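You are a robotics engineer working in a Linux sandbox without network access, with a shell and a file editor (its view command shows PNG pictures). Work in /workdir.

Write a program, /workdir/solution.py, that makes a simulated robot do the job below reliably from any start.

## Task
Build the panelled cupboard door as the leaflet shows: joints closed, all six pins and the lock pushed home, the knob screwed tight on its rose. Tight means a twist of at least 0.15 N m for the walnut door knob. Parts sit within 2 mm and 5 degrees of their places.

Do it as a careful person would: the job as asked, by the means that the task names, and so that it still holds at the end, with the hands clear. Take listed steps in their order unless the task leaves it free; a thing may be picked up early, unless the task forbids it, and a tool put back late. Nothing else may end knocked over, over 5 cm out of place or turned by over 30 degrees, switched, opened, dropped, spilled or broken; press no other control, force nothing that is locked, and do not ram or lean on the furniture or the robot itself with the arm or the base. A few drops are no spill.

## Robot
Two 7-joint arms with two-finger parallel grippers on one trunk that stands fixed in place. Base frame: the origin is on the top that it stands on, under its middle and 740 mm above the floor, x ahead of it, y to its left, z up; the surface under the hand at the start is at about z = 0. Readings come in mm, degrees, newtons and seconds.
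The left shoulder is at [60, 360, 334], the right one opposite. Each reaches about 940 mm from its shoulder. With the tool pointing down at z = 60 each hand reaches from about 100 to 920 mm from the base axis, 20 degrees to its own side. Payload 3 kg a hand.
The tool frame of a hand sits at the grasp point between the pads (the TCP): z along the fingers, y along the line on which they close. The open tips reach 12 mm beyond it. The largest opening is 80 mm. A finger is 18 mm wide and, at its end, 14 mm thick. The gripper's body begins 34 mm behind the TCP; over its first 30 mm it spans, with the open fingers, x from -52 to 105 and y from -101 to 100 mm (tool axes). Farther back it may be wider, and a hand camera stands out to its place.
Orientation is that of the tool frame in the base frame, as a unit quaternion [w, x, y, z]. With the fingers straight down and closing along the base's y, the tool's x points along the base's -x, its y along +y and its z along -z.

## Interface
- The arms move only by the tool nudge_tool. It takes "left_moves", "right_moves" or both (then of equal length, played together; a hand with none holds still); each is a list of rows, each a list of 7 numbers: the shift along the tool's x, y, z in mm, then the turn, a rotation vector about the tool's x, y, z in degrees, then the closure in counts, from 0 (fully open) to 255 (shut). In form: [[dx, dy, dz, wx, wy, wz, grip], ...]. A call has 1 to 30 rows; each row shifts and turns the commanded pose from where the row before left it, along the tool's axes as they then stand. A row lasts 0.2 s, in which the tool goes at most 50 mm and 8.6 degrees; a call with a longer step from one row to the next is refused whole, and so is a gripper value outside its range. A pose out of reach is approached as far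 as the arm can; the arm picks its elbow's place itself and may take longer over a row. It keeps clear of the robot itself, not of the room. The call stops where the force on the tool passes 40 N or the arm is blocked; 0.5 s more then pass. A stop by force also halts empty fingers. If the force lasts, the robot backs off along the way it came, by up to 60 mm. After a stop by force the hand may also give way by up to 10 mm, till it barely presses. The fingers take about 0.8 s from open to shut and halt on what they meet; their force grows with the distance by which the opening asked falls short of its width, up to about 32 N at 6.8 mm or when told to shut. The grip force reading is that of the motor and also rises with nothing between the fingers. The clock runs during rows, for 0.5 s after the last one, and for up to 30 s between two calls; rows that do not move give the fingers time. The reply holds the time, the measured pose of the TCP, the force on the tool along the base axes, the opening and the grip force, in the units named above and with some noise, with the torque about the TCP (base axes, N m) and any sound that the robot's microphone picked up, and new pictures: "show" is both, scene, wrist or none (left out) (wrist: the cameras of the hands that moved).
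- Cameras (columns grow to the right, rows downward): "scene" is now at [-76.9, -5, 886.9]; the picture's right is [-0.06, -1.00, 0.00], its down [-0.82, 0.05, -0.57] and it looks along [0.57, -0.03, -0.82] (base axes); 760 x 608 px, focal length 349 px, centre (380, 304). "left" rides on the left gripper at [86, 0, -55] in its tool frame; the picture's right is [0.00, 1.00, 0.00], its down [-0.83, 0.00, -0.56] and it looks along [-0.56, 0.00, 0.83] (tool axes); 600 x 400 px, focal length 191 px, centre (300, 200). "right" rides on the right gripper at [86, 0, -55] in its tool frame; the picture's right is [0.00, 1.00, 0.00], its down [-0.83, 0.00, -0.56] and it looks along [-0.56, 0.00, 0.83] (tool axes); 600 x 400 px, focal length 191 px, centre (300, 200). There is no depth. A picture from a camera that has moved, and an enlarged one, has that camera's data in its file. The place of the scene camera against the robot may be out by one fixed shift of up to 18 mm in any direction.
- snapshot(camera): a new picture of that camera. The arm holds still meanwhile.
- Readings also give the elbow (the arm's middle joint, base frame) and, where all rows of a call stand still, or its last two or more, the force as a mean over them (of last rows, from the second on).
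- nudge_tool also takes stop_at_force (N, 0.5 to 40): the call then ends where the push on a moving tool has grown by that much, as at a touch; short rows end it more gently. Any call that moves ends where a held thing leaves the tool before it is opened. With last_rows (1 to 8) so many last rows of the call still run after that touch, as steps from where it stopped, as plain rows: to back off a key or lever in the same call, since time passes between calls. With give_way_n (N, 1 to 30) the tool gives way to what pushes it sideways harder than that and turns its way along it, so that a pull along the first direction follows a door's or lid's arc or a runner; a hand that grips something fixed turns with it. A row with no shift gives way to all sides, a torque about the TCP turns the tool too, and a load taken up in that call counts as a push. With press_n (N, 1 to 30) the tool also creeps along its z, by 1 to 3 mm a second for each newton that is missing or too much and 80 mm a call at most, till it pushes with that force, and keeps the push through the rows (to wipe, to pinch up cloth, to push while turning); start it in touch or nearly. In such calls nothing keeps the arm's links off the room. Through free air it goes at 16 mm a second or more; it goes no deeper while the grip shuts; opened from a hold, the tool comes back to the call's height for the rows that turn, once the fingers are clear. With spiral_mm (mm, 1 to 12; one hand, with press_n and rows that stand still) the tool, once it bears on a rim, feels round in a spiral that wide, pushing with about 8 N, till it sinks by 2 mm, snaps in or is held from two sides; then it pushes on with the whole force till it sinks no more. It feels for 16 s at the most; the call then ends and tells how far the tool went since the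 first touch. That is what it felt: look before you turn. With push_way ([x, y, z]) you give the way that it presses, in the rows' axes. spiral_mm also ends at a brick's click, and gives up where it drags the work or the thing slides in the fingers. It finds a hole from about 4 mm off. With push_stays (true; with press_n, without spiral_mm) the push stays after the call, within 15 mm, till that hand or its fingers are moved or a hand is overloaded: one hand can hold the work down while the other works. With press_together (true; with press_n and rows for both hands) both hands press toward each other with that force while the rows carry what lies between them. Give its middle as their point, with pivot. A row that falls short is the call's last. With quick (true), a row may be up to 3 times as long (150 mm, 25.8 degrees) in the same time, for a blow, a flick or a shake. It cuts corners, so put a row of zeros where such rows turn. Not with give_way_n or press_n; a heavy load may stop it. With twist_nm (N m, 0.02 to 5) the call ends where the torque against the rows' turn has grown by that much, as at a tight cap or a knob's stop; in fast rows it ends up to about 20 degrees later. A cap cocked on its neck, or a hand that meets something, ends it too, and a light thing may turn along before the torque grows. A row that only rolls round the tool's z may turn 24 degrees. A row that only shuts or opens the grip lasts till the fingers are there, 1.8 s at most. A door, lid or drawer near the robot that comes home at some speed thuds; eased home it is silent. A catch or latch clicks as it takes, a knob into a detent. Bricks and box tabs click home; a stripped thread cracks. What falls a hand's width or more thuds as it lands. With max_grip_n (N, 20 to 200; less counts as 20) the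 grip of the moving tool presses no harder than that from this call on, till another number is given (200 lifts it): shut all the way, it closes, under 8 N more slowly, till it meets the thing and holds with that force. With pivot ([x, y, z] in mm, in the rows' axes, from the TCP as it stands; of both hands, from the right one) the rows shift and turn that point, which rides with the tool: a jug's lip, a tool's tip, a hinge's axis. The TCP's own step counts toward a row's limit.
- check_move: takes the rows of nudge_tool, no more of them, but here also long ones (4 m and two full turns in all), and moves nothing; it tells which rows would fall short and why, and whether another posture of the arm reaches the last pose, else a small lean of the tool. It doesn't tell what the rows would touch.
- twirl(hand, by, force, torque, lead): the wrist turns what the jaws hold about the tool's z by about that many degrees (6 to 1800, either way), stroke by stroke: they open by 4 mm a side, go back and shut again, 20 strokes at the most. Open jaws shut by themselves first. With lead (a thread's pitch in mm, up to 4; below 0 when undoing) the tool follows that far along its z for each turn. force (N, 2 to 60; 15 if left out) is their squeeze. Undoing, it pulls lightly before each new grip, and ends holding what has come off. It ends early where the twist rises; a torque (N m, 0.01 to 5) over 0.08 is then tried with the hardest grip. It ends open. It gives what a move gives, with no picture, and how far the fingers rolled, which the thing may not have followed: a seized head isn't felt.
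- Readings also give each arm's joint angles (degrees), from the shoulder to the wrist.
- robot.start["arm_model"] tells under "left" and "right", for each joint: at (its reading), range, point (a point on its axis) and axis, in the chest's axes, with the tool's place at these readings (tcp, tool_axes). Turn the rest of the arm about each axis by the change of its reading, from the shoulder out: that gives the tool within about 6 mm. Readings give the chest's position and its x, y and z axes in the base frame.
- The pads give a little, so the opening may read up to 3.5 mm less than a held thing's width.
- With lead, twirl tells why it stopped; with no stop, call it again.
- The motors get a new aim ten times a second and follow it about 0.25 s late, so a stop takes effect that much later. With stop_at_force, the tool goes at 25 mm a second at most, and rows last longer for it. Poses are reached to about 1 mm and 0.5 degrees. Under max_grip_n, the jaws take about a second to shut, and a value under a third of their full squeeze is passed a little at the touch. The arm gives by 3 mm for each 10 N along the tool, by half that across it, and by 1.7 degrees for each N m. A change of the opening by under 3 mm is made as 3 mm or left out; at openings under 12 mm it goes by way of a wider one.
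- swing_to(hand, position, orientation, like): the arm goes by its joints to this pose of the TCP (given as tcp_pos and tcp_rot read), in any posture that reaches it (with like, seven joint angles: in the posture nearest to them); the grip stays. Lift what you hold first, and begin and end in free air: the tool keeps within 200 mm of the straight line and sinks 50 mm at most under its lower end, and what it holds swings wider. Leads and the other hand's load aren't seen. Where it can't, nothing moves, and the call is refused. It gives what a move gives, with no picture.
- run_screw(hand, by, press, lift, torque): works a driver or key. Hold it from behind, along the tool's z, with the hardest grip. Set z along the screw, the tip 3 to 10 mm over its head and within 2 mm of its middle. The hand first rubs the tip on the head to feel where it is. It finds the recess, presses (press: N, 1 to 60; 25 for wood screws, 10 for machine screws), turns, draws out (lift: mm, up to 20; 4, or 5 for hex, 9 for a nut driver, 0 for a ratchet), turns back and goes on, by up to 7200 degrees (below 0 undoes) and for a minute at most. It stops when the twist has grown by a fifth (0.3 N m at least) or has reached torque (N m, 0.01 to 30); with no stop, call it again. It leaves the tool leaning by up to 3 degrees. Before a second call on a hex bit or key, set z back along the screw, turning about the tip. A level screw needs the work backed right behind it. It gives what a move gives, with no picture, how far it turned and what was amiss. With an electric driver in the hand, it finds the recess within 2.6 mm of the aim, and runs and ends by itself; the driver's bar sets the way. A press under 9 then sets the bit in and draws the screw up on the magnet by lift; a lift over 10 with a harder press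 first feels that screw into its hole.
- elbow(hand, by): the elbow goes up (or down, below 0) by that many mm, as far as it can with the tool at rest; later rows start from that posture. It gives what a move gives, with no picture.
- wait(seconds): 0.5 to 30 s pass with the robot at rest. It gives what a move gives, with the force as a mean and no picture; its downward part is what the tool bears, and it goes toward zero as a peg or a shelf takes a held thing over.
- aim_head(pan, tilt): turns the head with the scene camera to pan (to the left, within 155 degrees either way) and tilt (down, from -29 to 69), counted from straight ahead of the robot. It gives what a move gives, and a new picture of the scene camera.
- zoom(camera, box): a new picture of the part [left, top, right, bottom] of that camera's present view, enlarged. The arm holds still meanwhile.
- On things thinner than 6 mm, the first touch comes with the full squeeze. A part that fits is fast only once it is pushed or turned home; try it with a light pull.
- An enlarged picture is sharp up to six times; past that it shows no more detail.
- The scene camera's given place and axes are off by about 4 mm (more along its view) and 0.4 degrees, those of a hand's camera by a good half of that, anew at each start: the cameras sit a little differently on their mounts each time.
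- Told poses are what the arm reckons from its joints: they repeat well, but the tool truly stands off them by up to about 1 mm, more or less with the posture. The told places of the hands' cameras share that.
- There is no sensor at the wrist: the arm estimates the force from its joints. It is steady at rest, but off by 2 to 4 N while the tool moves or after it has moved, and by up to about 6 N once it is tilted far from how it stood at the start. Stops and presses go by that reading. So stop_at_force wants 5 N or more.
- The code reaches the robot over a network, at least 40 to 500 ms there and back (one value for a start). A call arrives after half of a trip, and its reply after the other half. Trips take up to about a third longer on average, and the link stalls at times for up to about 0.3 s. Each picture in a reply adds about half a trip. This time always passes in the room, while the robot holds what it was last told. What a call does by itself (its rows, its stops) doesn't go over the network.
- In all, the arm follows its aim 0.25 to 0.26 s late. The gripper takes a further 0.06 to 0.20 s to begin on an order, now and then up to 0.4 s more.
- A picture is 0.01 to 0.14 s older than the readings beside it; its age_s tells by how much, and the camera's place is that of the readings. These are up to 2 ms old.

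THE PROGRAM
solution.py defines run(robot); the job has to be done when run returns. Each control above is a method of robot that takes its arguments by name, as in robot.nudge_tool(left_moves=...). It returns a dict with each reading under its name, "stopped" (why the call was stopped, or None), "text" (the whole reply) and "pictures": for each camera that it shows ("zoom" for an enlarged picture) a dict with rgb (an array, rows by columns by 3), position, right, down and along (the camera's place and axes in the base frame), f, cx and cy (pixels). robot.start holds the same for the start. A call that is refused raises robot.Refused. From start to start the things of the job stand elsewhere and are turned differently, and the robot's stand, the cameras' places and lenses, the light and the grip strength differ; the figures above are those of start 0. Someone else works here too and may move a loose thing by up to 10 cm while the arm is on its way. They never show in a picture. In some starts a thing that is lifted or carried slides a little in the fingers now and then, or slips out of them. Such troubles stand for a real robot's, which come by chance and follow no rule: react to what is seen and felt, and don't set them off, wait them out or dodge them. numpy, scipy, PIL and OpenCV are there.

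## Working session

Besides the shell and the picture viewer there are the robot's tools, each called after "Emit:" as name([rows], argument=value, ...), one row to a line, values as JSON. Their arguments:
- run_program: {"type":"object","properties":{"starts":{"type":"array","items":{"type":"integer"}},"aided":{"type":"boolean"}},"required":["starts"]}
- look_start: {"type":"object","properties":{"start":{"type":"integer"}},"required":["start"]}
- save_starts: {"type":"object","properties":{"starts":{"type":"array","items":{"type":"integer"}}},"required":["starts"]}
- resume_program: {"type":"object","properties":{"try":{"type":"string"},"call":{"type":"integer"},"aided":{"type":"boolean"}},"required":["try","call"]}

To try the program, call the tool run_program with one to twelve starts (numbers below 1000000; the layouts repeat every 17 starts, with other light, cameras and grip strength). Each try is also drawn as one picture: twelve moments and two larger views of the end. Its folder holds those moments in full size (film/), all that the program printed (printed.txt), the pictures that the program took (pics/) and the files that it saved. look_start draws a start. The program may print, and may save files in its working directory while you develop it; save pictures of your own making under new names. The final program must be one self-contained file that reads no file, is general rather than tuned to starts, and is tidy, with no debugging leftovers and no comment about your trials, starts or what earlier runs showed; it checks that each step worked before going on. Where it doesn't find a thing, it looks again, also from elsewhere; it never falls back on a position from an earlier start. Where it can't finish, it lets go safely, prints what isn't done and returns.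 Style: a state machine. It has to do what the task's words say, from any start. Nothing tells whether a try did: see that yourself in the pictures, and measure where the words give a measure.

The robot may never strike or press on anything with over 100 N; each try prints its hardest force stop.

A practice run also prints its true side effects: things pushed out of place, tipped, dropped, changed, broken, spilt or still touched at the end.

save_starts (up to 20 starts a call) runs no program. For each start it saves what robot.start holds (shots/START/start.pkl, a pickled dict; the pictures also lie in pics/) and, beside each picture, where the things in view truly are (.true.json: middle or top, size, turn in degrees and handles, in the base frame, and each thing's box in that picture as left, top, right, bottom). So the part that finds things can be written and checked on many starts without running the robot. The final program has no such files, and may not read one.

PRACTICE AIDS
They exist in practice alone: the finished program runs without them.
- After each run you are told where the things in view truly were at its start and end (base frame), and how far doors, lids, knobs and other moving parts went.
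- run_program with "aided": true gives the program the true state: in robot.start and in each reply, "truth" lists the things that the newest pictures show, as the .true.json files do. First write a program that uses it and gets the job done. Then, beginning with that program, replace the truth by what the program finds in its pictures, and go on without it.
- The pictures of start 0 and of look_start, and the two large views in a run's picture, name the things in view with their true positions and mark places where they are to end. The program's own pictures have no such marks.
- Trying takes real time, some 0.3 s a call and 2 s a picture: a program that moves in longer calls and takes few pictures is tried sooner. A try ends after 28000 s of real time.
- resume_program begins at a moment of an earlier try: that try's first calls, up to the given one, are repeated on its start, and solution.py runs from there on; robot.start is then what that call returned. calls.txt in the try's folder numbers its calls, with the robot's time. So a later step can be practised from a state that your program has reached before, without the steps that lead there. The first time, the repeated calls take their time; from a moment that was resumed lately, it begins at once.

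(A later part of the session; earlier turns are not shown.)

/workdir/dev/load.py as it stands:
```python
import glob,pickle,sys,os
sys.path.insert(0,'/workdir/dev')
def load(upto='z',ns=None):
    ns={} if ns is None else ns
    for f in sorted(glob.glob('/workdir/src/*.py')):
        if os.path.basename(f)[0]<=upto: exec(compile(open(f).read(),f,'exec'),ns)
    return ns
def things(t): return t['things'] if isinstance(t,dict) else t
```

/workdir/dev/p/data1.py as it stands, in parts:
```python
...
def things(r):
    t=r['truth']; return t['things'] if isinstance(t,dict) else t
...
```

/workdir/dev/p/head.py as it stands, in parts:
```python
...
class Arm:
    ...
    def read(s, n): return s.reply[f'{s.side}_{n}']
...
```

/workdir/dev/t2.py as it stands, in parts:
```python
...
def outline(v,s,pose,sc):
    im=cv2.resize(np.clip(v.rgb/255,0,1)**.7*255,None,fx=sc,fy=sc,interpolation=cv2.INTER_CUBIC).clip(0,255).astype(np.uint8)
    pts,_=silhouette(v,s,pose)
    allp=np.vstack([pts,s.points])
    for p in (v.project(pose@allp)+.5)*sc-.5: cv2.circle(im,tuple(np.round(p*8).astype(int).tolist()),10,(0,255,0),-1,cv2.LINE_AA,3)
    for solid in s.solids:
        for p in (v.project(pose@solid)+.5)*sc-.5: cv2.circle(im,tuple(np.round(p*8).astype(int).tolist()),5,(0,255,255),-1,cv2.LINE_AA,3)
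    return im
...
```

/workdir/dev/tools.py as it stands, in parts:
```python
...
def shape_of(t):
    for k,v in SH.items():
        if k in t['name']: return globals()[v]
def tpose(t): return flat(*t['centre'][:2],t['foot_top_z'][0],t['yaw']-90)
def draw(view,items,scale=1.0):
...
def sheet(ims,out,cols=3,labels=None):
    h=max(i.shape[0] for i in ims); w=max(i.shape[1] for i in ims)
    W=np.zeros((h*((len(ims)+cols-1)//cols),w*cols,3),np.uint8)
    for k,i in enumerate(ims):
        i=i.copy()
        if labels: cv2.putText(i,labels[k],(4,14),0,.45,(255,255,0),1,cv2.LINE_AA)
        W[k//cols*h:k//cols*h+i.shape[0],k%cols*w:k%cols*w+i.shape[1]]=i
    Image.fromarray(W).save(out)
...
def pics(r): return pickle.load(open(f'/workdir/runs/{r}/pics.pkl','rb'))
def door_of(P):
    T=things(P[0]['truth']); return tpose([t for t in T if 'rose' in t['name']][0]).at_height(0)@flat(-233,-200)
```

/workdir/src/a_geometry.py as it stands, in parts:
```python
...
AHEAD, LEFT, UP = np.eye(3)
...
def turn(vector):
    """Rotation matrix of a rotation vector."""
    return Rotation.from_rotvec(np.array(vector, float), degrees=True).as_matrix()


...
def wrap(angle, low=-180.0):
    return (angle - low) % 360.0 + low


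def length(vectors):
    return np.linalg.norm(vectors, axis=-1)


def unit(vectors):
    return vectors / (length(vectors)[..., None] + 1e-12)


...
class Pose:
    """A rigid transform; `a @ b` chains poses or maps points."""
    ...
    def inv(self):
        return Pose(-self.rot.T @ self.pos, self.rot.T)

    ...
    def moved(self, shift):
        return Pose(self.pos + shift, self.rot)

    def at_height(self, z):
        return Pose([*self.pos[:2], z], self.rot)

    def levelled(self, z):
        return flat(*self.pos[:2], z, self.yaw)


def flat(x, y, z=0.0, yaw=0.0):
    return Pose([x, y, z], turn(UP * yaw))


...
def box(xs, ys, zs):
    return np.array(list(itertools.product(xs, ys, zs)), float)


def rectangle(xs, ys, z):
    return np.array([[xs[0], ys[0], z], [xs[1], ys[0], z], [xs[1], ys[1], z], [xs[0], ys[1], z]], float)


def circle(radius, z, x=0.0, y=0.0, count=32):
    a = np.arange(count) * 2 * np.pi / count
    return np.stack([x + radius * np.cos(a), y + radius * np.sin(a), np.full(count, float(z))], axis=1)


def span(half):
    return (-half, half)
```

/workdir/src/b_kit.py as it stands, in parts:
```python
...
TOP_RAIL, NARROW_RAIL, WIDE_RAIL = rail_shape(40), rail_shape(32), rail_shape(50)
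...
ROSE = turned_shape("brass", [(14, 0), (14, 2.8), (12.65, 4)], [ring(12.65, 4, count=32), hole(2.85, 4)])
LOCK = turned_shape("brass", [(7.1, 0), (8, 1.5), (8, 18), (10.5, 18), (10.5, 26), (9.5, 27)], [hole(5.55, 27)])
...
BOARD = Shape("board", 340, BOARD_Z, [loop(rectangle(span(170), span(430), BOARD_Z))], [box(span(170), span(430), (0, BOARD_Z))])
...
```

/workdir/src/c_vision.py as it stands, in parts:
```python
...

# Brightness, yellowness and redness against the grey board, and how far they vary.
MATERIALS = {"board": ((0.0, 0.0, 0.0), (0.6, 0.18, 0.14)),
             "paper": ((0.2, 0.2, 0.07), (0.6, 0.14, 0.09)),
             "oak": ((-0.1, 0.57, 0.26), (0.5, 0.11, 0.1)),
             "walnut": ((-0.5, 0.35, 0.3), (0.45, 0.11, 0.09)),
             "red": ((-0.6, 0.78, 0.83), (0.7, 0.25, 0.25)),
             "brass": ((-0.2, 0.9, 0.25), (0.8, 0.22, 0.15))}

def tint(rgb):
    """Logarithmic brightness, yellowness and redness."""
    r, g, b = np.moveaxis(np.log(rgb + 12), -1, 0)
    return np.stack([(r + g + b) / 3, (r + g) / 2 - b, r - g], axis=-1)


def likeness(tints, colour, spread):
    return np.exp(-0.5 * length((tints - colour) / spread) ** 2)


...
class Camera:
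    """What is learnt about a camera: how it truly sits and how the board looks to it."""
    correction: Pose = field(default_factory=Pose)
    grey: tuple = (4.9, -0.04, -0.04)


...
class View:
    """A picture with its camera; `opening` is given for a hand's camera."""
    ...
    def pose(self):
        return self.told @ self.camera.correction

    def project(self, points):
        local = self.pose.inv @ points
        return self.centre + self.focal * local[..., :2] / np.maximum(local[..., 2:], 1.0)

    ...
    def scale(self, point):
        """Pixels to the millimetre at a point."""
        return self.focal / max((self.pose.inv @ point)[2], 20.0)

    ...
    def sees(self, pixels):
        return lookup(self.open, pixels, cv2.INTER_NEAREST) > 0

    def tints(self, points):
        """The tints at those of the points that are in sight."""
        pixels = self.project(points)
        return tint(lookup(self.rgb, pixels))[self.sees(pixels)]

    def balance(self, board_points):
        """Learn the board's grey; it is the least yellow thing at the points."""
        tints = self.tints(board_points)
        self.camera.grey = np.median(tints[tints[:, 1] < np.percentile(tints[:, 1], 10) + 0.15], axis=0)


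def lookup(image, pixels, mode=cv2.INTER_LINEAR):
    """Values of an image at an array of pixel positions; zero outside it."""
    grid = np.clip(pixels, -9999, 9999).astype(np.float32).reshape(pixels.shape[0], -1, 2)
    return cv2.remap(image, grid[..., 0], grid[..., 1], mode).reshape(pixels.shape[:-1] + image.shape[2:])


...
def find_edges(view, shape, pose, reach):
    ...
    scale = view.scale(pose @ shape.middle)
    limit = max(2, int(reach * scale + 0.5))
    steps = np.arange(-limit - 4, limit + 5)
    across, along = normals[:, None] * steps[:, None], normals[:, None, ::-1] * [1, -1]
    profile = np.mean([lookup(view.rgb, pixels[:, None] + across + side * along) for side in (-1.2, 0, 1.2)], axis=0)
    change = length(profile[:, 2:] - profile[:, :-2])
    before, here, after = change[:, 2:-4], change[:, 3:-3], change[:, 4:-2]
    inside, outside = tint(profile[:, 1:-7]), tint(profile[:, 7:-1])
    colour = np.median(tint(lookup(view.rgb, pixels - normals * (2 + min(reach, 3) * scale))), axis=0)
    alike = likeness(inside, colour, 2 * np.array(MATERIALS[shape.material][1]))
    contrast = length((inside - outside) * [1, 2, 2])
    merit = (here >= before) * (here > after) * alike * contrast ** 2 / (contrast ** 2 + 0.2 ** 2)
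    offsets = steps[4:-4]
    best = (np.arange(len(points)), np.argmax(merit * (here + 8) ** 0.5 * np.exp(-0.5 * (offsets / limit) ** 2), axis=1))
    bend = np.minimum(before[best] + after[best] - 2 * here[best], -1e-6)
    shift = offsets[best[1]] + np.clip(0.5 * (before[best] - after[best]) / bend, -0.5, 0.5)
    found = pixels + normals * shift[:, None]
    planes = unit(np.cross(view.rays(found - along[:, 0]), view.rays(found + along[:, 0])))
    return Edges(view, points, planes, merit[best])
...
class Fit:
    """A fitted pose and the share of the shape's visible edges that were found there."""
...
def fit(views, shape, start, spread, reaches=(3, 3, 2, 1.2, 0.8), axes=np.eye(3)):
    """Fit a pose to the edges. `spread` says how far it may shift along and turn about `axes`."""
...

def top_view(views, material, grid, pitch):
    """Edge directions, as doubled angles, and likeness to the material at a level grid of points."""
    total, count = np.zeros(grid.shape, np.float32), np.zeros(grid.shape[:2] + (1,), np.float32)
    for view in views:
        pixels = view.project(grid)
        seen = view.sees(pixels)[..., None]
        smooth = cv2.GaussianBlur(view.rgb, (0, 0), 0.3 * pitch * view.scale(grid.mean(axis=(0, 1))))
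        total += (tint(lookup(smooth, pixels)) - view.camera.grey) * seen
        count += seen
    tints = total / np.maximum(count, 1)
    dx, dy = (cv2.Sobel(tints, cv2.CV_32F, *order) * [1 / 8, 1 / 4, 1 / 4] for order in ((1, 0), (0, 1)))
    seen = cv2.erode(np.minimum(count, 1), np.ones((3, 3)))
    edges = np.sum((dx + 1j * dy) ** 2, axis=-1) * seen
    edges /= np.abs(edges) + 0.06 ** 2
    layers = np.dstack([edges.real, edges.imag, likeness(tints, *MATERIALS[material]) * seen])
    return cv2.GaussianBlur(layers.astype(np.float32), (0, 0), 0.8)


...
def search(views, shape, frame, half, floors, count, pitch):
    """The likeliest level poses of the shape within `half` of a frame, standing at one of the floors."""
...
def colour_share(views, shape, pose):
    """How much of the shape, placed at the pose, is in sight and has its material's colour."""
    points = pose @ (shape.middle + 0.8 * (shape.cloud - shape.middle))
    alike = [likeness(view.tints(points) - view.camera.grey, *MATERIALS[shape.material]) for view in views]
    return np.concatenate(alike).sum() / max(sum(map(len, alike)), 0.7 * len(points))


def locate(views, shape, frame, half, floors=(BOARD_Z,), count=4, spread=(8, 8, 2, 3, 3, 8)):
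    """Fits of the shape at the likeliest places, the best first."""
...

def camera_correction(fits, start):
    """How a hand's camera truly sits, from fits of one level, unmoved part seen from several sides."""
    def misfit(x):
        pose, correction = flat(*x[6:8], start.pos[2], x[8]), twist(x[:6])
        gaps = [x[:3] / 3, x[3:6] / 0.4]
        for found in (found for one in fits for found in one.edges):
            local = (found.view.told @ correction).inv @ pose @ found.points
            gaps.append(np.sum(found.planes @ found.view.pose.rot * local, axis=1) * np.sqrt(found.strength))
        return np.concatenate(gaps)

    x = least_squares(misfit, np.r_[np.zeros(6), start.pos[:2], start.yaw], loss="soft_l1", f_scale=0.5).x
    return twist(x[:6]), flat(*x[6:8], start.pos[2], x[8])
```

```bash
cd /workdir && python3 - <<'E'
s=open('src/c_vision.py').read()
s=s.replace('''    """Logarithmic brightness, yellowness and redness."""
    r, g, b = np.moveaxis(np.log(rgb + 12), -1, 0)
    return np.stack([(r + g + b) / 3, (r + g) / 2 - b, r - g], axis=-1)''','''    """Logarithmic brightness, yellowness, and redness beyond that of brass."""
    r, g, b = np.moveaxis(np.log(rgb + 12), -1, 0)
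    yellow = (r + g) / 2 - b
    return np.stack([(r + g + b) / 3, yellow, r - g - 0.27 * yellow], axis=-1)''')
a=s.index('MATERIALS = {'); b=s.index('def tint(')
s=s[:a]+'''MATERIALS = {"board": ((0.0, 0.0, 0.0), (0.7, 0.18, 0.1)),
             "paper": ((0.2, 0.2, 0.02), (0.6, 0.14, 0.06)),
             "oak": ((-0.1, 0.57, 0.105), (0.5, 0.1, 0.05)),
             "walnut": ((-0.5, 0.35, 0.2), (0.45, 0.11, 0.07)),
             "red": ((-0.6, 0.75, 0.6), (0.7, 0.3, 0.22)),
             "brass": ((-0.1, 0.8, 0.0), (0.9, 0.35, 0.06))}


'''+s[b:]
s=s.replace("grey: tuple = (4.9, -0.04, -0.04)","grey: tuple = (4.9, -0.04, -0.03)")
s=s.replace('''    colour = np.median(tint(lookup(view.rgb, pixels - normals * (2 + min(reach, 3) * scale))), axis=0)
    alike = likeness(inside, colour, 2 * np.array(MATERIALS[shape.material][1]))
''','''    colour, spread = np.array(MATERIALS[shape.material])
    alike = likeness(inside - view.camera.grey, colour, spread * [1.5, 2, 2.5])
''')
open('src/c_vision.py','w').write(s)
E
cat > dev/t9.py <<'E'
from tools import *
np.set_printoptions(precision=2,suppress=True)
def setup(r):
    P=pics(r); D=door_of(P); cam=Camera(); V=[View(p['pic'],cam) for p in P[1:3]]; B=D@flat(111,0); v=View(P[0]['pic'],cam)
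    b=locate([v],BOARD,flat(500,0),(300,400),(0,),3,(30,30,20,.5,.5,8))[0]
    if abs(wrap(b.pose.yaw-D.yaw))>90: b.pose=b.pose@flat(0,0,0,180)
    b=fit(V,BOARD,b.pose,(30,30,20,.5,.5,8),(6,4,3,2,1.5)); cam.correction=v.told.inv@B@b.pose.inv@v.told
    V[0].balance(B@BOARD.cloud)
    return P,D,B,V,v,b
if __name__=='__main__':
  ims=[]
  for r,s in [('017_start11',WIDE_RAIL),('017_start10',TOP_RAIL),('017_start10',LOCK),('015_start9',ROSE),('015_start9',LOCK),('017_start12',LOCK)]:
    P,D,B,V,v,b=setup(r); t=[t for t in things(P[0]['truth']) if shape_of(t) is s][0]; T=tpose(t)
    F=locate(V,s,T,(30,30),(T.pos[2],),count=2); w=max(V,key=lambda w:w.sees(w.project(T@s.corners)).mean())
    print(r,t['tilt'],[(round(f.support,2),(T.inv@f.pose).pos,round(f.pose.tilt),round(colour_share(V,s,f.pose),2)) for f in F],[(T.inv@q).pos for q in search(V,s,T,(30,30),(T.pos[2],),2,1.8)])
    c=w.project(T@s.middle); k=4 if s.round else 2.5
    im=draw(w,[(s,F[0])],k); ims.append(cv2.getRectSubPix(im,(450,400),tuple((c*k).tolist())))
    if s.round: print(np.percentile(w.tints(T@s.cloud*1)-w.camera.grey,[10,50,90],axis=0).tolist())
  sheet(ims,'tmp/s.png',3)
E
python3 dev/t9.py
```

```text
017_start11 12 [(0.5, array([ 4.65, -3.12,  0.36]), 1, np.float64(0.6))] [array([ 1.18, -0.62,  0.  ]), array([29.98,  1.18,  0.  ])]
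017_start10 0 [(1.0, array([-0.01, -0.11,  0.13]), 0, np.float64(0.48)), (0.42, array([-21.12,  -0.04,  -0.14]), 0, np.float64(0.51))] [array([ 2.27, -1.33,  0.  ]), array([-24.73,   0.47,   0.  ])]
017_start10 0 [(np.float64(0.61), array([ 0.09,  0.34, -0.15]), 1, np.float64(0.33)), (np.float64(0.12), array([ -6.34, -17.51,   0.01]), 0, np.float64(0.16))] [array([0.29, 2.09, 0.  ]), array([ -6.91, -17.71,   0.  ])]
[[-0.7436456680297852, 0.057837724685668945, 0.00991645036265254], [-0.36724138259887695, 0.13659071922302246, 0.02957526594400406], [0.298541784286499, 0.8192600011825562, 0.05599142983555794]]
015_start9 0 [(np.float64(0.55), array([-0.36, -0.03, -0.04]), 0, np.float64(0.29)), (np.float64(0.03), array([ 25.86, -14.13,   0.13]), 0, np.float64(0.07))] [array([-0.94, -0.94,  0.  ]), array([ 26.06, -11.74,   0.  ])]
[[-0.7143442153930664, 0.2565325260162354, -0.07206325083971023], [-0.14970898628234863, 0.3586719036102295, -0.035652972757816315], [0.2094570159912109, 0.7121086835861206, 0.04329380914568901]]
015_start9 0 [(np.float64(0.68), array([-0.6 , -0.13, -0.16]), 1, np.float64(0.35)), (np.float64(0.18), array([ 14.64, -10.33,  -0.01]), 0, np.float64(0.18))] [array([-1.51,  0.29,  0.  ]), array([ 12.89, -12.31,   0.  ])]
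[[-0.8078947067260742, 0.07512974739074707, -0.027884768322110176], [-0.4740734100341797, 0.15755629539489746, 0.023818058893084526], [0.3061962127685547, 0.8598781824111938, 0.045512307435274124]]
017_start12 0 [(np.float64(0.75), array([-0.44,  0.48, -0.14]), 0, np.float64(0.36)), (np.float64(0.11), array([  6.81, -17.31,  -0.05]), 0, np.float64(0.17))] [array([-1.51,  2.09,  0.  ]), array([  7.49, -15.91,   0.  ])]
[[-0.8378334045410156, 0.07720804214477539, 0.012388821691274643], [-0.4458279609680176, 0.18303942680358887, 0.027027204632759094], [0.2700948715209961, 0.8433289527893066, 0.05924874171614647]]
```

View /workdir/tmp/s.png

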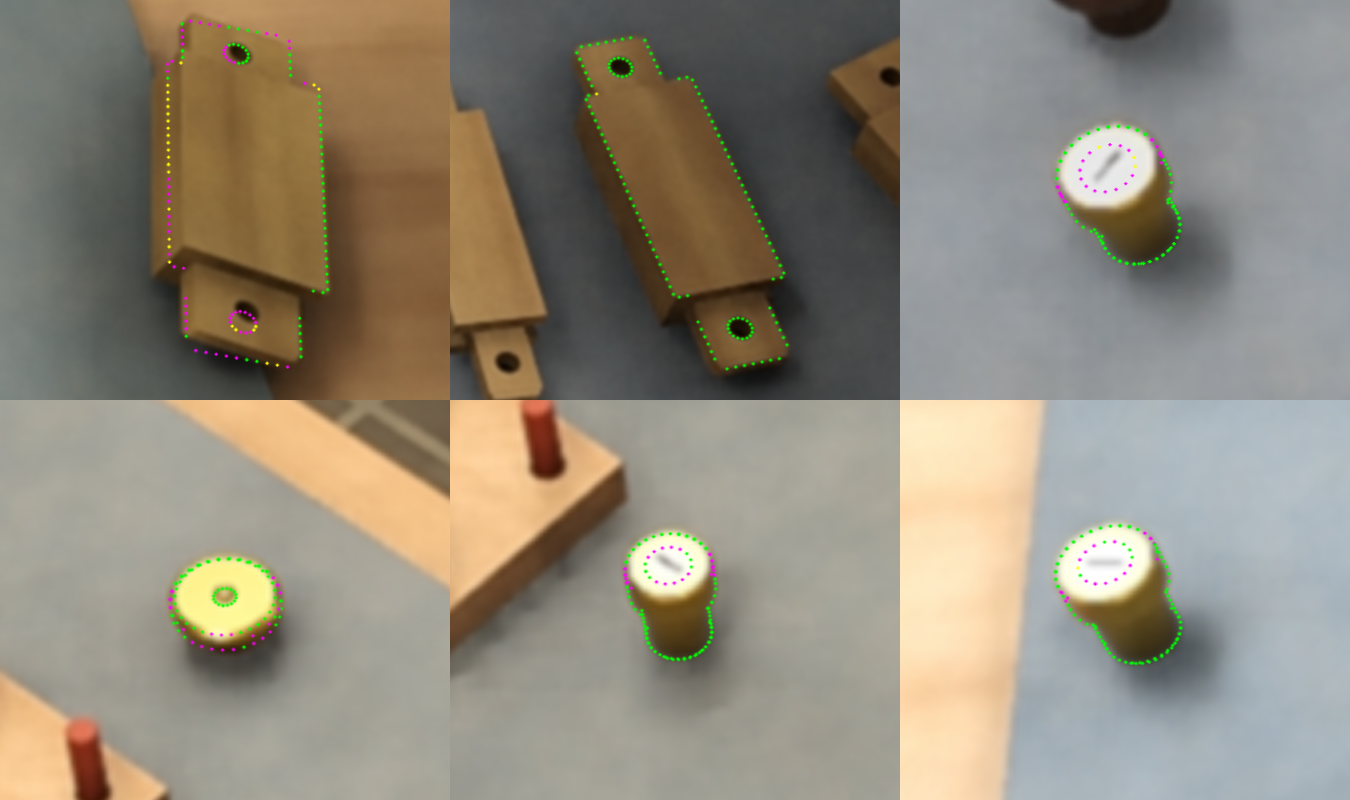

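```bash
cd /workdir && cat > src/b_kit.py <<'E'


# ---------------------------------------------------------------------------
# The kit. A part's frame has its origin under its middle; in the finished door
# its axes are the door's: x from the hanging to the closing stile, y along them.
# ---------------------------------------------------------------------------

BOARD_Z = 9.0
WOOD = 20.0
DOOR_Z = BOARD_Z + WOOD
JOINT_YS = (-89.0, -5.0, 84.0)
STUD = (3.0, -47.0)
LOCK_HOLE = (3.0, 40.0)
BOARD_IN_DOOR = flat(111, 0)
HALF_TURN = flat(0, 0, 0, 180)


def loop(points):
    """Closed line; lines run with the face that they bound on their left."""
    return np.vstack([points, points[:1]])


def spaced(lines):
    """Points and tangents about every 3 mm along the lines."""
    points, tangents = [], []
    for line in lines:
        for a, b in zip(line[:-1], line[1:]):
            count = max(1, int(length(b - a) / 3))
            points += [a + (b - a) * (i + 0.5) / count for i in range(count)]
            tangents += [unit(b - a)] * count
    return np.reshape(points, (-1, 3)), np.reshape(tangents, (-1, 3))


def filled(solid, pitch):
    """A grid of points that fills a box."""
    ranges = zip(solid.min(axis=0), solid.max(axis=0))
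    return box(*(np.linspace(low, high, int((high - low) / pitch) + 2) for low, high in ranges))


@dataclass(eq=False)
class Shape:
    """A kind of thing: its bulk as convex solids, its top edges as lines and holes."""
    material: str
    width: float
    face: float  # height of the outline that shows from above
    solids: list
    lines: list = field(default_factory=list)
    holes: list = field(default_factory=list)
    round: bool = False

    def __post_init__(self):
        self.corners = np.vstack(self.solids)
        self.height = self.corners[:, 2].max()
        self.middle = np.array([0, 0, self.height / 2])
        self.size = length(self.corners - self.middle).max()
        self.points, self.tangents = spaced(self.lines + [loop(hole)[::-1] for hole in self.holes])
        self.cloud = self.corners if self.round else np.vstack([filled(one, self.width / 5) for one in self.solids])

    def turned(self, vector):
        """The motion that turns the shape about its middle."""
        return Pose(self.middle, turn(vector)) @ Pose(-self.middle)


def rail_shape(width):
    w, t = width / 2, width / 2 - 7
    half = [np.array(line, float) for line in (
        [[-43, -t - 1, WOOD], [-43, -w, WOOD], [43, -w, WOOD], [43, -t - 1, WOOD]],
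        [[49, -t, 14], [67, -t, 14]], [[69, 2 - t, 12], [69, t - 2, 12]], [[67, t, 14], [49, t, 14]])]
    return Shape("oak", width, WOOD, [box(span(43), span(w), (0, WOOD)), box(span(69), span(t), (6, 14))],
                 half + [line * [-1, -1, 1] for line in half], [circle(4.18, 14, x, 0, 16) for x in span(56)])


def stile_shape(hole_x, more_solids=(), more_holes=()):
    return Shape("oak", 38, WOOD, [box(span(19), span(109), (0, WOOD)), *more_solids],
                 [loop(rectangle(span(19), span(109), WOOD))],
                 [circle(4.18, WOOD, hole_x, y, 16) for y in JOINT_YS] + list(more_holes))


def plate_shape(material, depth, breadth, height):
    xs, ys = span(depth / 2), span(breadth / 2)
    return Shape(material, depth, height, [box(xs, ys, (0, height))], [loop(rectangle(xs, ys, height))])


def turned_shape(material, profile, **edges):
    """A lathe-turned part from its (radius, height) profile."""
    solids = [np.vstack([circle(*a), circle(*b)]) for a, b in zip(profile[:-1], profile[1:]) if b[1] > a[1]]
    radius, face = max(profile)
    return Shape(material, 2 * radius, face, solids, round=True, **edges)


BOARD = plate_shape("board", 340, 860, BOARD_Z)
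EASEL_FOOT = plate_shape("paper", 190, 418, 2)
HANGING = stile_shape(6)
CLOSING = stile_shape(-6, [box(span(2.5), span(2.5), (WOOD, 32)) + [*STUD, 0]], [circle(8.25, WOOD, *LOCK_HOLE, 16)])
TOP_RAIL, NARROW_RAIL, WIDE_RAIL = rail_shape(40), rail_shape(32), rail_shape(50)
PANEL = Shape("walnut", 59, 12, [box(span(48.5), span(29.5), (7, 13)), box(span(41), span(22), (0, WOOD))],
              [loop(rectangle(span(48.5), span(29.5), 12))])
PIN = turned_shape("red", [(2, 0), (4, 5), (4, 33.4), (3.4, 34)])
PIN_HEAD = turned_shape("red", [(4, 15), (4, 33.4), (3.4, 34)])
ROSE = turned_shape("brass", [(14, 0), (14, 2.8), (12.65, 4)], lines=[loop(circle(12.7, 4))], holes=[circle(2.9, 4, count=16)])
LOCK = turned_shape("brass", [(7.1, 0), (8, 1.5), (8, 18), (10.5, 18), (10.5, 26), (9.5, 27)], holes=[circle(5.65, 27, count=16)])
KNOB = turned_shape("walnut", [(9, 0), (9, 3), (6.8, 9), (6.8, 13), (14, 17), (14, 25), (11, 28.5), (4, 29.5)])
E
python3 - <<'E'
s=open('/workdir/src/c_vision.py').read()
a=s.index('# Brightness, yellowness and redness against'); b=s.index('def tint(')
s=s[:a]+'''# Brightness, yellowness and redness against the grey board, and how far they vary. Brass may glint.
MATERIALS = {"board": [((0.0, 0.0, 0.0), (0.7, 0.18, 0.1))],
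             "paper": [((0.2, 0.2, 0.02), (0.6, 0.14, 0.06))],
             "oak": [((-0.1, 0.57, 0.105), (0.5, 0.1, 0.05))],
             "walnut": [((-0.5, 0.35, 0.2), (0.45, 0.11, 0.07))],
             "red": [((-0.6, 0.75, 0.6), (0.7, 0.3, 0.22))],
             "brass": [((-0.2, 0.85, 0.0), (0.9, 0.3, 0.06)), ((0.55, 0.3, -0.05), (0.18, 0.3, 0.08))]}
GOOD, FOUND = 0.86, 0.55  # support at which a search ends, and below which a fit is no find


'''+s[b:]
s=s.replace('''def likeness(tints, colour, spread):
    return np.exp(-0.5 * length((tints - colour) / spread) ** 2)
''','''def likeness(tints, material, slack=1):
    distances = [length((tints - colour) / np.multiply(spread, slack)) for colour, spread in MATERIALS[material]]
    return np.exp(-0.5 * np.min(distances, axis=0) ** 2)
''')
s=s.replace('''    colour, spread = np.array(MATERIALS[shape.material])
    alike = likeness(inside - view.camera.grey, colour, spread * [1.5, 2, 2.5])
''','''    alike = likeness(inside - view.camera.grey, shape.material, (1.5, 2, 2.5))
''')
a=s.index('def top_view('); b=s.index('def camera_correction(')
s=s[:a]+'''def edge_layers(image):
    """Edge directions as doubled angles, of unit length where the edge is clear."""
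    dx, dy = (np.atleast_3d(cv2.Sobel(image.astype(np.float32), cv2.CV_32F, *order)) / 8 for order in ((1, 0), (0, 1)))
    edges = np.sum((dx + 1j * dy) ** 2, axis=-1)
    return np.dstack([edges.real, edges.imag]) / (np.abs(edges)[..., None] + 0.06 ** 2)


def top_view(views, material, grid, pitch):
    """Edge directions and likeness to the material at a level grid of points."""
    total, count = np.zeros(grid.shape), np.zeros(grid.shape[:2] + (1,))
    for view in views:
        pixels = view.project(grid)
        seen = view.sees(pixels)[..., None]
        smooth = cv2.GaussianBlur(view.rgb, (0, 0), 0.3 * pitch * view.scale(grid.mean(axis=(0, 1))))
        total += (tint(lookup(smooth, pixels)) - view.camera.grey) * seen
        count += seen
    tints, seen = total / np.maximum(count, 1), cv2.erode(np.minimum(count, 1), np.ones((3, 3)))
    layers = np.dstack([edge_layers(tints * [1, 2, 2]), likeness(tints, material)]) * seen[..., None]
    return cv2.GaussianBlur(layers.astype(np.float32), (0, 0), 0.7)


def template(shape, pose, pitch):
    """The layers of `top_view` as the shape alone would fill them."""
    half = int(shape.size / pitch) + 5
    inside = np.zeros((2 * half + 1, 2 * half + 1), np.uint8)
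    for value, pieces in ((255, shape.solids), (0, shape.holes if pose.tilt < 45 else [])):
        for piece in pieces:
            pixels = np.round(((pose @ piece)[:, :2] / pitch + half) * 8).astype(np.int32)
            cv2.fillConvexPoly(inside, cv2.convexHull(pixels), value, cv2.LINE_AA, 3)
    inside = cv2.blur(cv2.erode(inside, np.ones((3, 3))) / 510 + inside / 510, (1, 1))
    edges = edge_layers(inside * 0.2)
    around = cv2.dilate(inside, np.ones((9, 9))) - cv2.dilate(inside, np.ones((3, 3)))
    return np.dstack([edges / length(edges).sum(), inside / inside.sum() - 0.5 * around / around.sum()]).astype(np.float32)


def search(views, shape, rest, frame, half, floors, pitch):
    """Poses, the likeliest first, of the shape resting on one of the floors within `half` of a frame."""
    upright = rest.tilt < 45
    axes = [np.arange(-reach - shape.size - 5 * pitch, reach + shape.size + 6 * pitch, pitch) for reach in half]
    grid = np.dstack([*np.meshgrid(*axes), np.zeros((len(axes[1]), len(axes[0])))])
    yaws = np.linspace(0, 180, 1 if shape.round and upright else int(shape.size / pitch) + 2, endpoint=False)
    templates = [template(shape, flat(0, 0, 0, yaw) @ rest, pitch) for yaw in yaws]
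    scores = []
    for floor in floors:
        plane = frame.levelled(floor + (shape.face if upright else shape.width / 2))
        layers = top_view(views, shape.material, plane @ grid, pitch)
        scores += [cv2.matchTemplate(layers, one, cv2.TM_CCORR) for one in templates]
    best, which = np.max(scores, axis=0), np.argmax(scores, axis=0)
    window, margin = int(max(shape.width / 2, 14) / pitch) | 1, len(templates[0]) // 2
    peaks = np.argwhere(best == cv2.dilate(best, np.ones((window, window))))
    for row, column in peaks[np.argsort(-best[tuple(peaks.T)])]:
        floor, yaw = divmod(which[row, column], len(yaws))
        yield frame.levelled(floors[floor]) @ flat(*grid[row + margin, column + margin], yaws[yaw]) @ rest


def colour_share(views, shape, pose):
    """How much of the shape, placed at the pose, is in sight and has its material's colour."""
    middle = shape.cloud.mean(axis=0)
    points = pose @ (middle + 0.75 * (shape.cloud - middle))
    alike = [likeness(view.tints(points) - view.camera.grey, shape.material) for view in views]
    return float(np.concatenate(alike).sum() / max(sum(map(len, alike)), 0.7 * len(points)))


def stances(shape):
    """The ways in which a shape may rest: what shows of it, its pose, and variants with the same outline."""
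    if shape in (BOARD, EASEL_FOOT, ROSE):
        return [(shape, Pose(), [Pose()])]
    if shape.round:
        lying = Pose(UP * shape.width / 2, turn(LEFT * 90)) @ Pose(-shape.middle)
        ways = [Pose(), shape.turned(AHEAD * 180)]
        return [(PIN_HEAD, Pose(), ways[:1]) if shape is PIN else (shape, Pose(), ways), (shape, lying, ways)]
    flips = [Pose(), HALF_TURN] if shape in (HANGING, CLOSING) else [Pose()]
    leans = [0 * AHEAD, 12 * AHEAD, -12 * AHEAD, 12 * LEFT, -12 * LEFT]
    return [(shape, Pose(), [flip @ shape.turned(lean) for lean in leans for flip in flips])]


def locate(views, shape, frame, half, floors=(BOARD_Z,), wanted=1, spread=(8, 8, 4, 6, 6, 8)):
    """Fits of the shape within `half` of a frame, the best first."""
    pitch = max(2 / max(view.scale(frame.pos) for view in views), shape.size / 45)
    reaches = max(pitch, 2) * np.array([2, 1.5, 1.5, 1, 0.6, 0.4])
    fits = []
    for showing, rest, ways in stances(shape):
        for spot in itertools.islice(search(views, showing, rest, frame, half, floors, pitch), wanted + 3):
            best = Fit(shape, spot)
            for way in ways:
                one = fit(views, showing, spot @ way, spread, reaches)
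                one.support *= min(1, colour_share(views, showing, one.pose) / 0.35)
                one.support -= 0.1 * (one.pose.tilt > 45)
                best = max(best, one, key=lambda one: one.support)
                if best.support > GOOD:
                    break
            fits.append(best)
            if sum(one.support > GOOD for one in fits) >= wanted:
                return sorted(fits, key=lambda one: -one.support)
    return sorted(fits, key=lambda one: -one.support)


'''+s[b:]
open('/workdir/src/c_vision.py','w').write(s)
E
cat > dev/t8.py <<'E'
from t9 import *
import time
NAMES={'HANG':HANGING,'CLOS':CLOSING,'WIDE':WIDE_RAIL,'TOP':TOP_RAIL,'NAR':NARROW_RAIL,'PANEL':PANEL,'PIN':PIN,'ROSE':ROSE,'LOCK':LOCK,'KNOB':KNOB}
for r in RUNS:
    P,D,B,V,v,b=setup(r)
    G=locate([v],EASEL_FOOT,D@flat(-200,0),(150,250),(0,),1,(30,30,1,.5,.5,8))
    print(r,'board',round(b.support,2),v.camera.correction.pos,'easel',[round(g.support,2) for g in G])
    T=things(P[0]['truth']); t0=time.time()
    for n,s in NAMES.items():
        F=locate(V,s,B,(260,520),{'PIN':(12,),'ROSE':(19,)}.get(n,(9,)),wanted={'PIN':6,'PANEL':2}.get(n,1)); tt=[tpose(t) for t in T if shape_of(t) is s] if n!='HANG' else [D.at_height(9)]
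        out=[]
        for f in F[:7 if n=='PIN' else 3]:
            d=min(tt,key=lambda q:length((q.pos-f.pose.pos)[:2])); e=length((d.pos-f.pose.pos)[:2])
            out.append(f"{f.support:.2f}"+(f"t{f.pose.tilt:.0f}" if f.pose.tilt>4 else '')+(f"[{e:.0f}"+('' if s.round else f",{wrap((f.pose.yaw-d.yaw)*(1 if n in('HANG','CLOS') else 2)):.0f}")+"]" if e<15 else ''))
        print(' ',n,*out,end=';')
    print(f'{time.time()-t0:.1f}s')
E
sed -i 's/(0,),3,(30,30,20/(0,),1,(30,30,20/' dev/t9.py; cd dev && python3 t8.py
```

```text
014_start15 board 0.96 [-6.14 -4.9  -0.86] easel [np.float64(0.87)]
  HANG 1.00[0,0];  CLOS 1.00[0,0];  WIDE 0.97[1,0];  TOP 1.00[1,0];  NAR 1.00[0,0];  PANEL 0.96[1,-0] 0.92[0,-0];  PIN 0.85[2] 0.84[4] 0.82[1] 0.79[6] 0.64t87 0.63[13] 0.62t86;  ROSE 0.72[0] 0.51t5 0.12;  LOCK 0.99[0] 0.58;  KNOB 0.93[0];4.7s
015_start9 board 0.96 [  3.82   6.36 -11.36] easel [np.float64(0.56), np.float64(0.35), np.float64(0.25), np.float64(0.2)]
  HANG 0.95[1,-0] 0.80 0.63t10;  CLOS 1.00[0,0];  WIDE 1.00[1,1];  TOP 1.00[0,-1];  NAR 1.00[1,-0];  PANEL 0.99[2,-2] 0.98[1,1];  PIN 0.98t8[2] 0.89[3] 0.87[3] 0.84t74 0.84t78 0.84t75 0.84[5];  ROSE 0.65[1] 0.35 0.20;  LOCK 0.77t98[9] 0.77[1] 0.35t88;  KNOB 0.89[0];5.4s
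017_start11 board 0.92 [-5.75 -0.94 -8.95] easel [np.float64(0.79), np.float64(0.44), np.float64(0.42), np.float64(0.17)]
  HANG 1.00[0,0] 0.80;  CLOS 1.00[0,0];  WIDE 0.62t16 0.59t8 0.58t15;  TOP 1.00[0,0];  NAR 1.00[0,-0];  PANEL 1.00[1,-0] 0.89t5[0,-0];  PIN 0.85[1] 0.83[1] 0.83[2] 0.78[6] 0.77[7] 0.64t86 0.61t86;  ROSE 0.79t4[1] 0.49 0.26;  LOCK 0.95[1] 0.47;  KNOB 0.90[0];5.4s
017_start6 board 1.0 [10.34 -4.17 -7.4 ] easel [np.float64(0.87)]
  HANG 1.00[0,-0] 0.81;  CLOS 1.00[0,-0];  WIDE 1.00[0,-0];  TOP 1.00[0,0];  NAR 1.00[0,0];  PANEL 0.98[1,-1] 0.96[1,0];  PIN 0.85t4[3] 0.82[4] 0.79[3] 0.77[4] 0.76t106[2] 0.76[4] 0.61t89;  ROSE 0.72[0] 0.54 0.19;  LOCK 0.98[0] 0.43;  KNOB 0.93[0];5.4s
017_start7 board 0.94 [-8.95 -4.08 -3.21] easel [np.float64(0.7), np.float64(0.45), np.float64(0.4), np.float64(0.17)]
  HANG 1.00[0,0];  CLOS 0.99[1,0];  WIDE 0.98[0,0];  TOP 1.00[1,0];  NAR 1.00[0,0];  PANEL 1.00[0,-0] 0.96[1,-0];  PIN 0.86[1] 0.81[3] 0.78[7] 0.77[4] 0.73[4] 0.64t86 0.61t86;  ROSE 0.79[1] 0.38 0.17;  LOCK 0.83[0] 0.69t97[9] 0.46t91;  KNOB 0.90[0];5.7s
017_start2 board 0.91 [ 4.61  0.02 -5.2 ] easel [np.float64(0.67), np.float64(0.26), np.float64(0.2), np.float64(0.14)]
  HANG 1.00[0,0] 0.79;  CLOS 0.99[0,1];  WIDE 1.00[0,1];  TOP 1.00[0,0];  NAR 1.00[0,0];  PANEL 0.95[1,-1] 0.90[0,1];  PIN 0.85t4[3] 0.84t4[3] 0.82[1] 0.81[3] 0.78[4] 0.73[4] 0.61t93[9];  ROSE 0.76[0] 0.38 0.14;  LOCK 0.86[0] 0.75t95[9] 0.48;  KNOB 0.93[0];5.9s
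017_start12 board 0.93 [ 4.13  2.43 -0.65] easel [np.float64(0.62), np.float64(0.4), np.float64(0.28), np.float64(0.24)]
  HANG 1.00[0,0] 0.78;  CLOS 1.00[1,0];  WIDE 0.94[1,-1];  TOP 1.00[0,-1];  NAR 1.00[0,0];  PANEL 0.96[1,-0] 0.91[1,-3];  PIN 0.84[2] 0.80[3] 0.79[7] 0.74[7] 0.64t86 0.63[13] 0.63t85;  ROSE 0.71[0] 0.26 0.14;  LOCK 0.80[1] 0.53 0.49t90;  KNOB 0.90[0];6.0s
017_start10 board 0.99 [-0.44  3.37 -3.11] easel [np.float64(0.8), np.float64(0.3), np.float64(0.24), np.float64(0.19)]
  HANG 1.00[0,0] 0.82;  CLOS 1.00[0,-0];  WIDE 0.99[0,1] 0.64t16 0.56t16;  TOP 0.68t20 0.66t6 0.59t5;  NAR 1.00[0,0];  PANEL 1.00[0,0] 0.96[0,-0];  PIN 0.84[3] 0.79[3] 0.79[7] 0.78[4] 0.77[7] 0.64t88[11] 0.59[13];  ROSE 0.77[1] 0.25 0.08;  LOCK 0.74[0] 0.54t5 0.49t91[9];  KNOB 0.95[0];6.1s
```

```bash
cd /workdir && python3 - <<'E'
s=open('/workdir/src/c_vision.py').read()
a=s.index('def top_view('); b=s.index('def colour_share(')
s=s[:a]+'''def top_view(views, material, grid, pitch):
    """Edge directions and likeness to the material at a level grid of points."""
    tints, seen = np.zeros(grid.shape), np.zeros(grid.shape[:2], np.uint8)
    for view in views:
        pixels = view.project(grid)
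        shown = view.sees(pixels)
        if shown.any():
            smooth = cv2.GaussianBlur(view.rgb, (0, 0), 0.3 * pitch * view.scale(grid.mean(axis=(0, 1))))
            tints[shown], seen[shown] = tint(lookup(smooth, pixels)[shown]) - view.camera.grey, 1
    layers = np.dstack([edge_layers(tints * [1, 2, 2]), likeness(tints, material)])
    return cv2.GaussianBlur((layers * cv2.erode(seen, np.ones((3, 3)))[..., None]).astype(np.float32), (0, 0), 0.7)


def template(shape, pose, eye, pitch, half):
    """The layers of `top_view` as the shape alone would fill them; the grid lies at z = 0."""
    def painted(pieces):
        image = np.zeros((4 * half + 2, 4 * half + 2), np.uint8)
        for piece in (pose @ piece for piece in pieces):
            shadow = (eye + (piece - eye) * eye[2] / (eye[2] - piece[:, 2:]))[:, :2]
            cv2.fillConvexPoly(image, cv2.convexHull(np.round((shadow / pitch + half) * 16 + 4).astype(np.int32)), 255, shift=3)
        return cv2.resize(image, None, fx=0.5, fy=0.5, interpolation=cv2.INTER_AREA) / 255

    holes = painted(shape.holes if pose.tilt < 45 else [])
    inside = painted(shape.solids) * (1 - holes)
    top = inside if shape.round else painted([solid[solid[:, 2] == solid[:, 2].max()] for solid in shape.solids]) * (1 - holes)
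    edges = edge_layers(0.1 * inside + 0.3 * top)
    around = cv2.dilate(inside, np.ones((9, 9))) - cv2.dilate(inside, np.ones((3, 3)))
    return np.dstack([edges / length(edges).sum(), top / top.sum() - 0.5 * around / around.sum()]).astype(np.float32)


def search(views, shape, rest, frame, half, pitch):
    """Scores and poses of the shape, resting level with a frame and within `half` of it."""
    upright = rest.tilt < 45
    plane = frame.moved(UP * (shape.face if upright else shape.width / 2))
    margin, steps = int((shape.size + shape.height / 2) / pitch) + 4, int(half / pitch)
    line = np.arange(-steps - margin, steps + margin + 1) * pitch
    grid = np.dstack([*np.meshgrid(line, line), np.zeros((len(line), len(line)))])
    eye = views[0].pose.pos
    layers = top_view([view for view in views if length(view.pose.pos - eye) < 3], shape.material, plane @ grid, pitch)
    yaws = [0] if shape.round and upright else np.linspace(0, 360 if shape.round else 180, int(shape.size / pitch) + 2, endpoint=False)
    poses = [plane.inv @ frame @ flat(0, 0, 0, yaw) @ rest for yaw in yaws]
    scores = [cv2.matchTemplate(layers, template(shape, pose, plane.inv @ eye, pitch, margin), cv2.TM_CCORR) for pose in poses]
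    best, which = np.max(scores, axis=0), np.argmax(scores, axis=0)
    window = int(max(shape.width / 2, 20) / pitch) | 1
    return [(best[row, column], plane @ poses[which[row, column]].moved(grid[row + margin, column + margin]))
            for row, column in np.argwhere((best == cv2.dilate(best, np.ones((window, window)))) & (best > 0.25))]


'''+s[b:]
a=s.index('def locate('); b=s.index('def camera_correction(')
s=s[:a]+'''def same_place(shape, pose, other):
    """Whether a shape at a pose would be just another reading of a known thing."""
    offset = other.pose.inv @ pose @ shape.middle - other.shape.middle
    if shape.round or other.shape.round:
        return shape.round and other.shape.round and length(offset[:2]) < 0.5 * (shape.width + other.shape.width) + 4
    inside = np.all(np.abs(offset[:2]) < other.shape.corners[:, :2].max(axis=0))
    return inside and shape.material == other.shape.material and abs(wrap(4 * (pose.yaw - other.pose.yaw))) < 30


def locate(views, shape, frames, half, floors=(BOARD_Z,), wanted=1, known=(), spread=(8, 8, 4, 6, 6, 8)):
    """The best distinct fits of the shape within `half` of any of the frames, apart from the known things."""
    pitch = max(2 / max(view.scale(frames[0].pos) for view in views), shape.size / 45)
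    reaches = max(pitch, 2) * np.array([2, 1.5, 1.5, 1, 0.6, 0.4])
    fits = []
    for (showing, rest, ways), floor in itertools.product(stances(shape), floors):
        spots = [spot for frame in frames for spot in search(views, showing, rest, frame.levelled(floor), half, pitch)]
        spots = (pose for _, pose in sorted(spots, key=lambda spot: -spot[0])
                 if not any(same_place(shape, pose, other) for other in [*known, *fits] if other.support > GOOD))
        for spot in itertools.islice(spots, wanted + 5):
            for way in ways:
                one = fit(views, showing, spot @ way, spread, reaches)
                one.support *= min(1, colour_share(views, showing, one.pose) / 0.35) * (0.85 if one.pose.tilt > 45 else 1)
                fits = distinct([*fits, one], wanted)
                if one.support > GOOD or one.support < 0.2:
                    break
            if len(fits) == wanted and fits[-1].support > GOOD:
                return fits
    return [one for one in fits if one.support > FOUND]


def distinct(fits, count):
    """The best of the fits that are not readings of one another."""
    kept = []
    for one in sorted(fits, key=lambda one: -one.support):
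        if len(kept) < count and not any(same_place(one.shape, one.pose, other) for other in kept):
            kept.append(one)
    return kept


'''+s[b:]
s=s.replace("GOOD, FOUND = 0.86, 0.55","GOOD, FOUND = 0.85, 0.5")
open('/workdir/src/c_vision.py','w').write(s)
s=open('/workdir/src/b_kit.py').read()
s=s.replace("[(4, 15), (4, 33.4)","[(4, 12), (4, 33.4)")
open('/workdir/src/b_kit.py','w').write(s)
s=open('/workdir/dev/t9.py').read()
s=s.replace("locate([v],BOARD,flat(500,0),(300,400),(0,),1,(30,30,20,.5,.5,8))","locate([v],BOARD,[flat(500,0)],400,(0,),spread=(30,30,20,.5,.5,8))")
open('/workdir/dev/t9.py','w').write(s)
s=open('/workdir/dev/t8.py').read()
s=s.replace("locate([v],EASEL_FOOT,D@flat(-200,0),(150,250),(0,),1,(30,30,1,.5,.5,8))","locate([v],EASEL_FOOT,[D@flat(-250,0)],250,(0,),spread=(30,30,1,.5,.5,8))")
s=s.replace("locate(V,s,B,(260,520),","locate(V,s,[B@flat(x,y) for x in(-125,125) for y in(-375,-125,125,375)],130,").replace(".get(n,1));",".get(n,1),known=K); K+=F;").replace("t0=time.time()","t0=time.time(); K=[]").replace("round(g.support,2)","round(float(g.support),2)")
open('/workdir/dev/t8.py','w').write(s)
E
cd dev && python3 t8.py
```

```text
014_start15 board 0.96 [-6.14 -4.9  -0.86] easel [0.88]
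  HANG 1.00[0,0];  CLOS 1.00[0,1];  WIDE 0.99[0,-0];  TOP 1.00[0,0];  NAR 1.00[0,0];  PANEL 0.96[1,-0] 0.92[0,-0];  PIN 0.99[1] 0.99[1] 0.99[1] 0.99[1] 0.98[1] 0.98[1];  ROSE 0.72[0];  LOCK 0.99[0];  KNOB 0.93[0];11.7s
015_start9 board 0.96 [  3.82   6.36 -11.36] easel [0.56]
  HANG 0.95[1,-0];  CLOS 1.00[0,0];  WIDE 1.00[1,1];  TOP 1.00[0,-1];  NAR 1.00[1,-0];  PANEL 0.99[2,-2] 0.98[1,1];  PIN 0.99[1] 0.98[2] 0.97[2] 0.97[1] 0.96[2] 0.96[2];  ROSE 0.66[0];  LOCK 0.77[1];  KNOB 0.89[0];15.6s
017_start11 board 0.92 [-5.75 -0.94 -8.95] easel [0.79]
  HANG 1.00[0,0];  CLOS 1.00[0,0];  WIDE 0.95t12[3,0];  TOP 1.00[0,0];  NAR 1.00[0,-0];  PANEL 1.00[1,-1] 0.94[1,-0];  PIN 1.00[1] 0.99[1] 0.99[1] 0.99[1] 0.96[1] 0.96[1];  ROSE 0.82t4[1];  LOCK 0.95[1];  KNOB 0.90[1];12.5s
017_start6 board 1.0 [10.34 -4.17 -7.4 ] easel [0.87]
  HANG 1.00[0,-0];  CLOS 1.00[0,-0];  WIDE 1.00[0,-0];  TOP 1.00[0,0];  NAR 1.00[0,0];  PANEL 0.98[1,-1] 0.96[1,0];  PIN 1.00[1] 1.00[1] 0.98[1] 0.98[1] 0.98[1] 0.98[1];  ROSE 0.69[0];  LOCK 0.98[0];  KNOB 0.93[0];13.4s
017_start7 board 0.94 [-8.95 -4.07 -3.21] easel [0.7]
  HANG 1.00[0,0];  CLOS 0.99[1,0];  WIDE 0.99[0,1];  TOP 1.00[0,0];  NAR 1.00[0,0];  PANEL 1.00[0,-0] 0.96[1,-0];  PIN 0.99[1] 0.99[1] 0.98[1] 0.98[1] 0.98[2] 0.98[2];  ROSE 0.80[0];  LOCK 0.83[0];  KNOB 0.90[0];12.9s
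017_start2 board 0.91 [ 4.61  0.02 -5.2 ] easel [0.67]
  HANG 1.00[0,0];  CLOS 0.99[0,1];  WIDE 1.00[0,1];  TOP 1.00[0,0];  NAR 1.00[0,0];  PANEL 0.95[1,-1] 0.90[0,1];  PIN 0.98[1] 0.98[1] 0.98[1] 0.98[1] 0.98[1] 0.95[1];  ROSE 0.76[0];  LOCK 0.87[1];  KNOB 0.93[0];12.0s
017_start12 board 0.93 [ 4.13  2.42 -0.65] easel [0.62]
  HANG 1.00[0,0];  CLOS 1.00[1,0];  WIDE 0.94[0,-1];  TOP 1.00[0,-1];  NAR 1.00[0,0];  PANEL 0.96[1,-0] 0.83[1,-2];  PIN 1.00[1] 0.99[1] 0.99[1] 0.99[1] 0.98[1] 0.96[1];  ROSE 0.71[0];  LOCK 0.80[1];  KNOB 0.91[1];12.5s
017_start10 board 0.99 [-0.44  3.37 -3.11] easel [0.8]
  HANG 1.00[0,0];  CLOS 1.00[0,-0];  WIDE 0.99[0,1];  TOP 1.00[0,0];  NAR 1.00[0,0];  PANEL 1.00[0,0] 0.96[0,-0];  PIN 0.99[1] 0.99[1] 0.98[1] 0.98[1] 0.98[1] 0.96[1];  ROSE 0.77[1];  LOCK 0.74[0];  KNOB 0.94[0];11.7s
```

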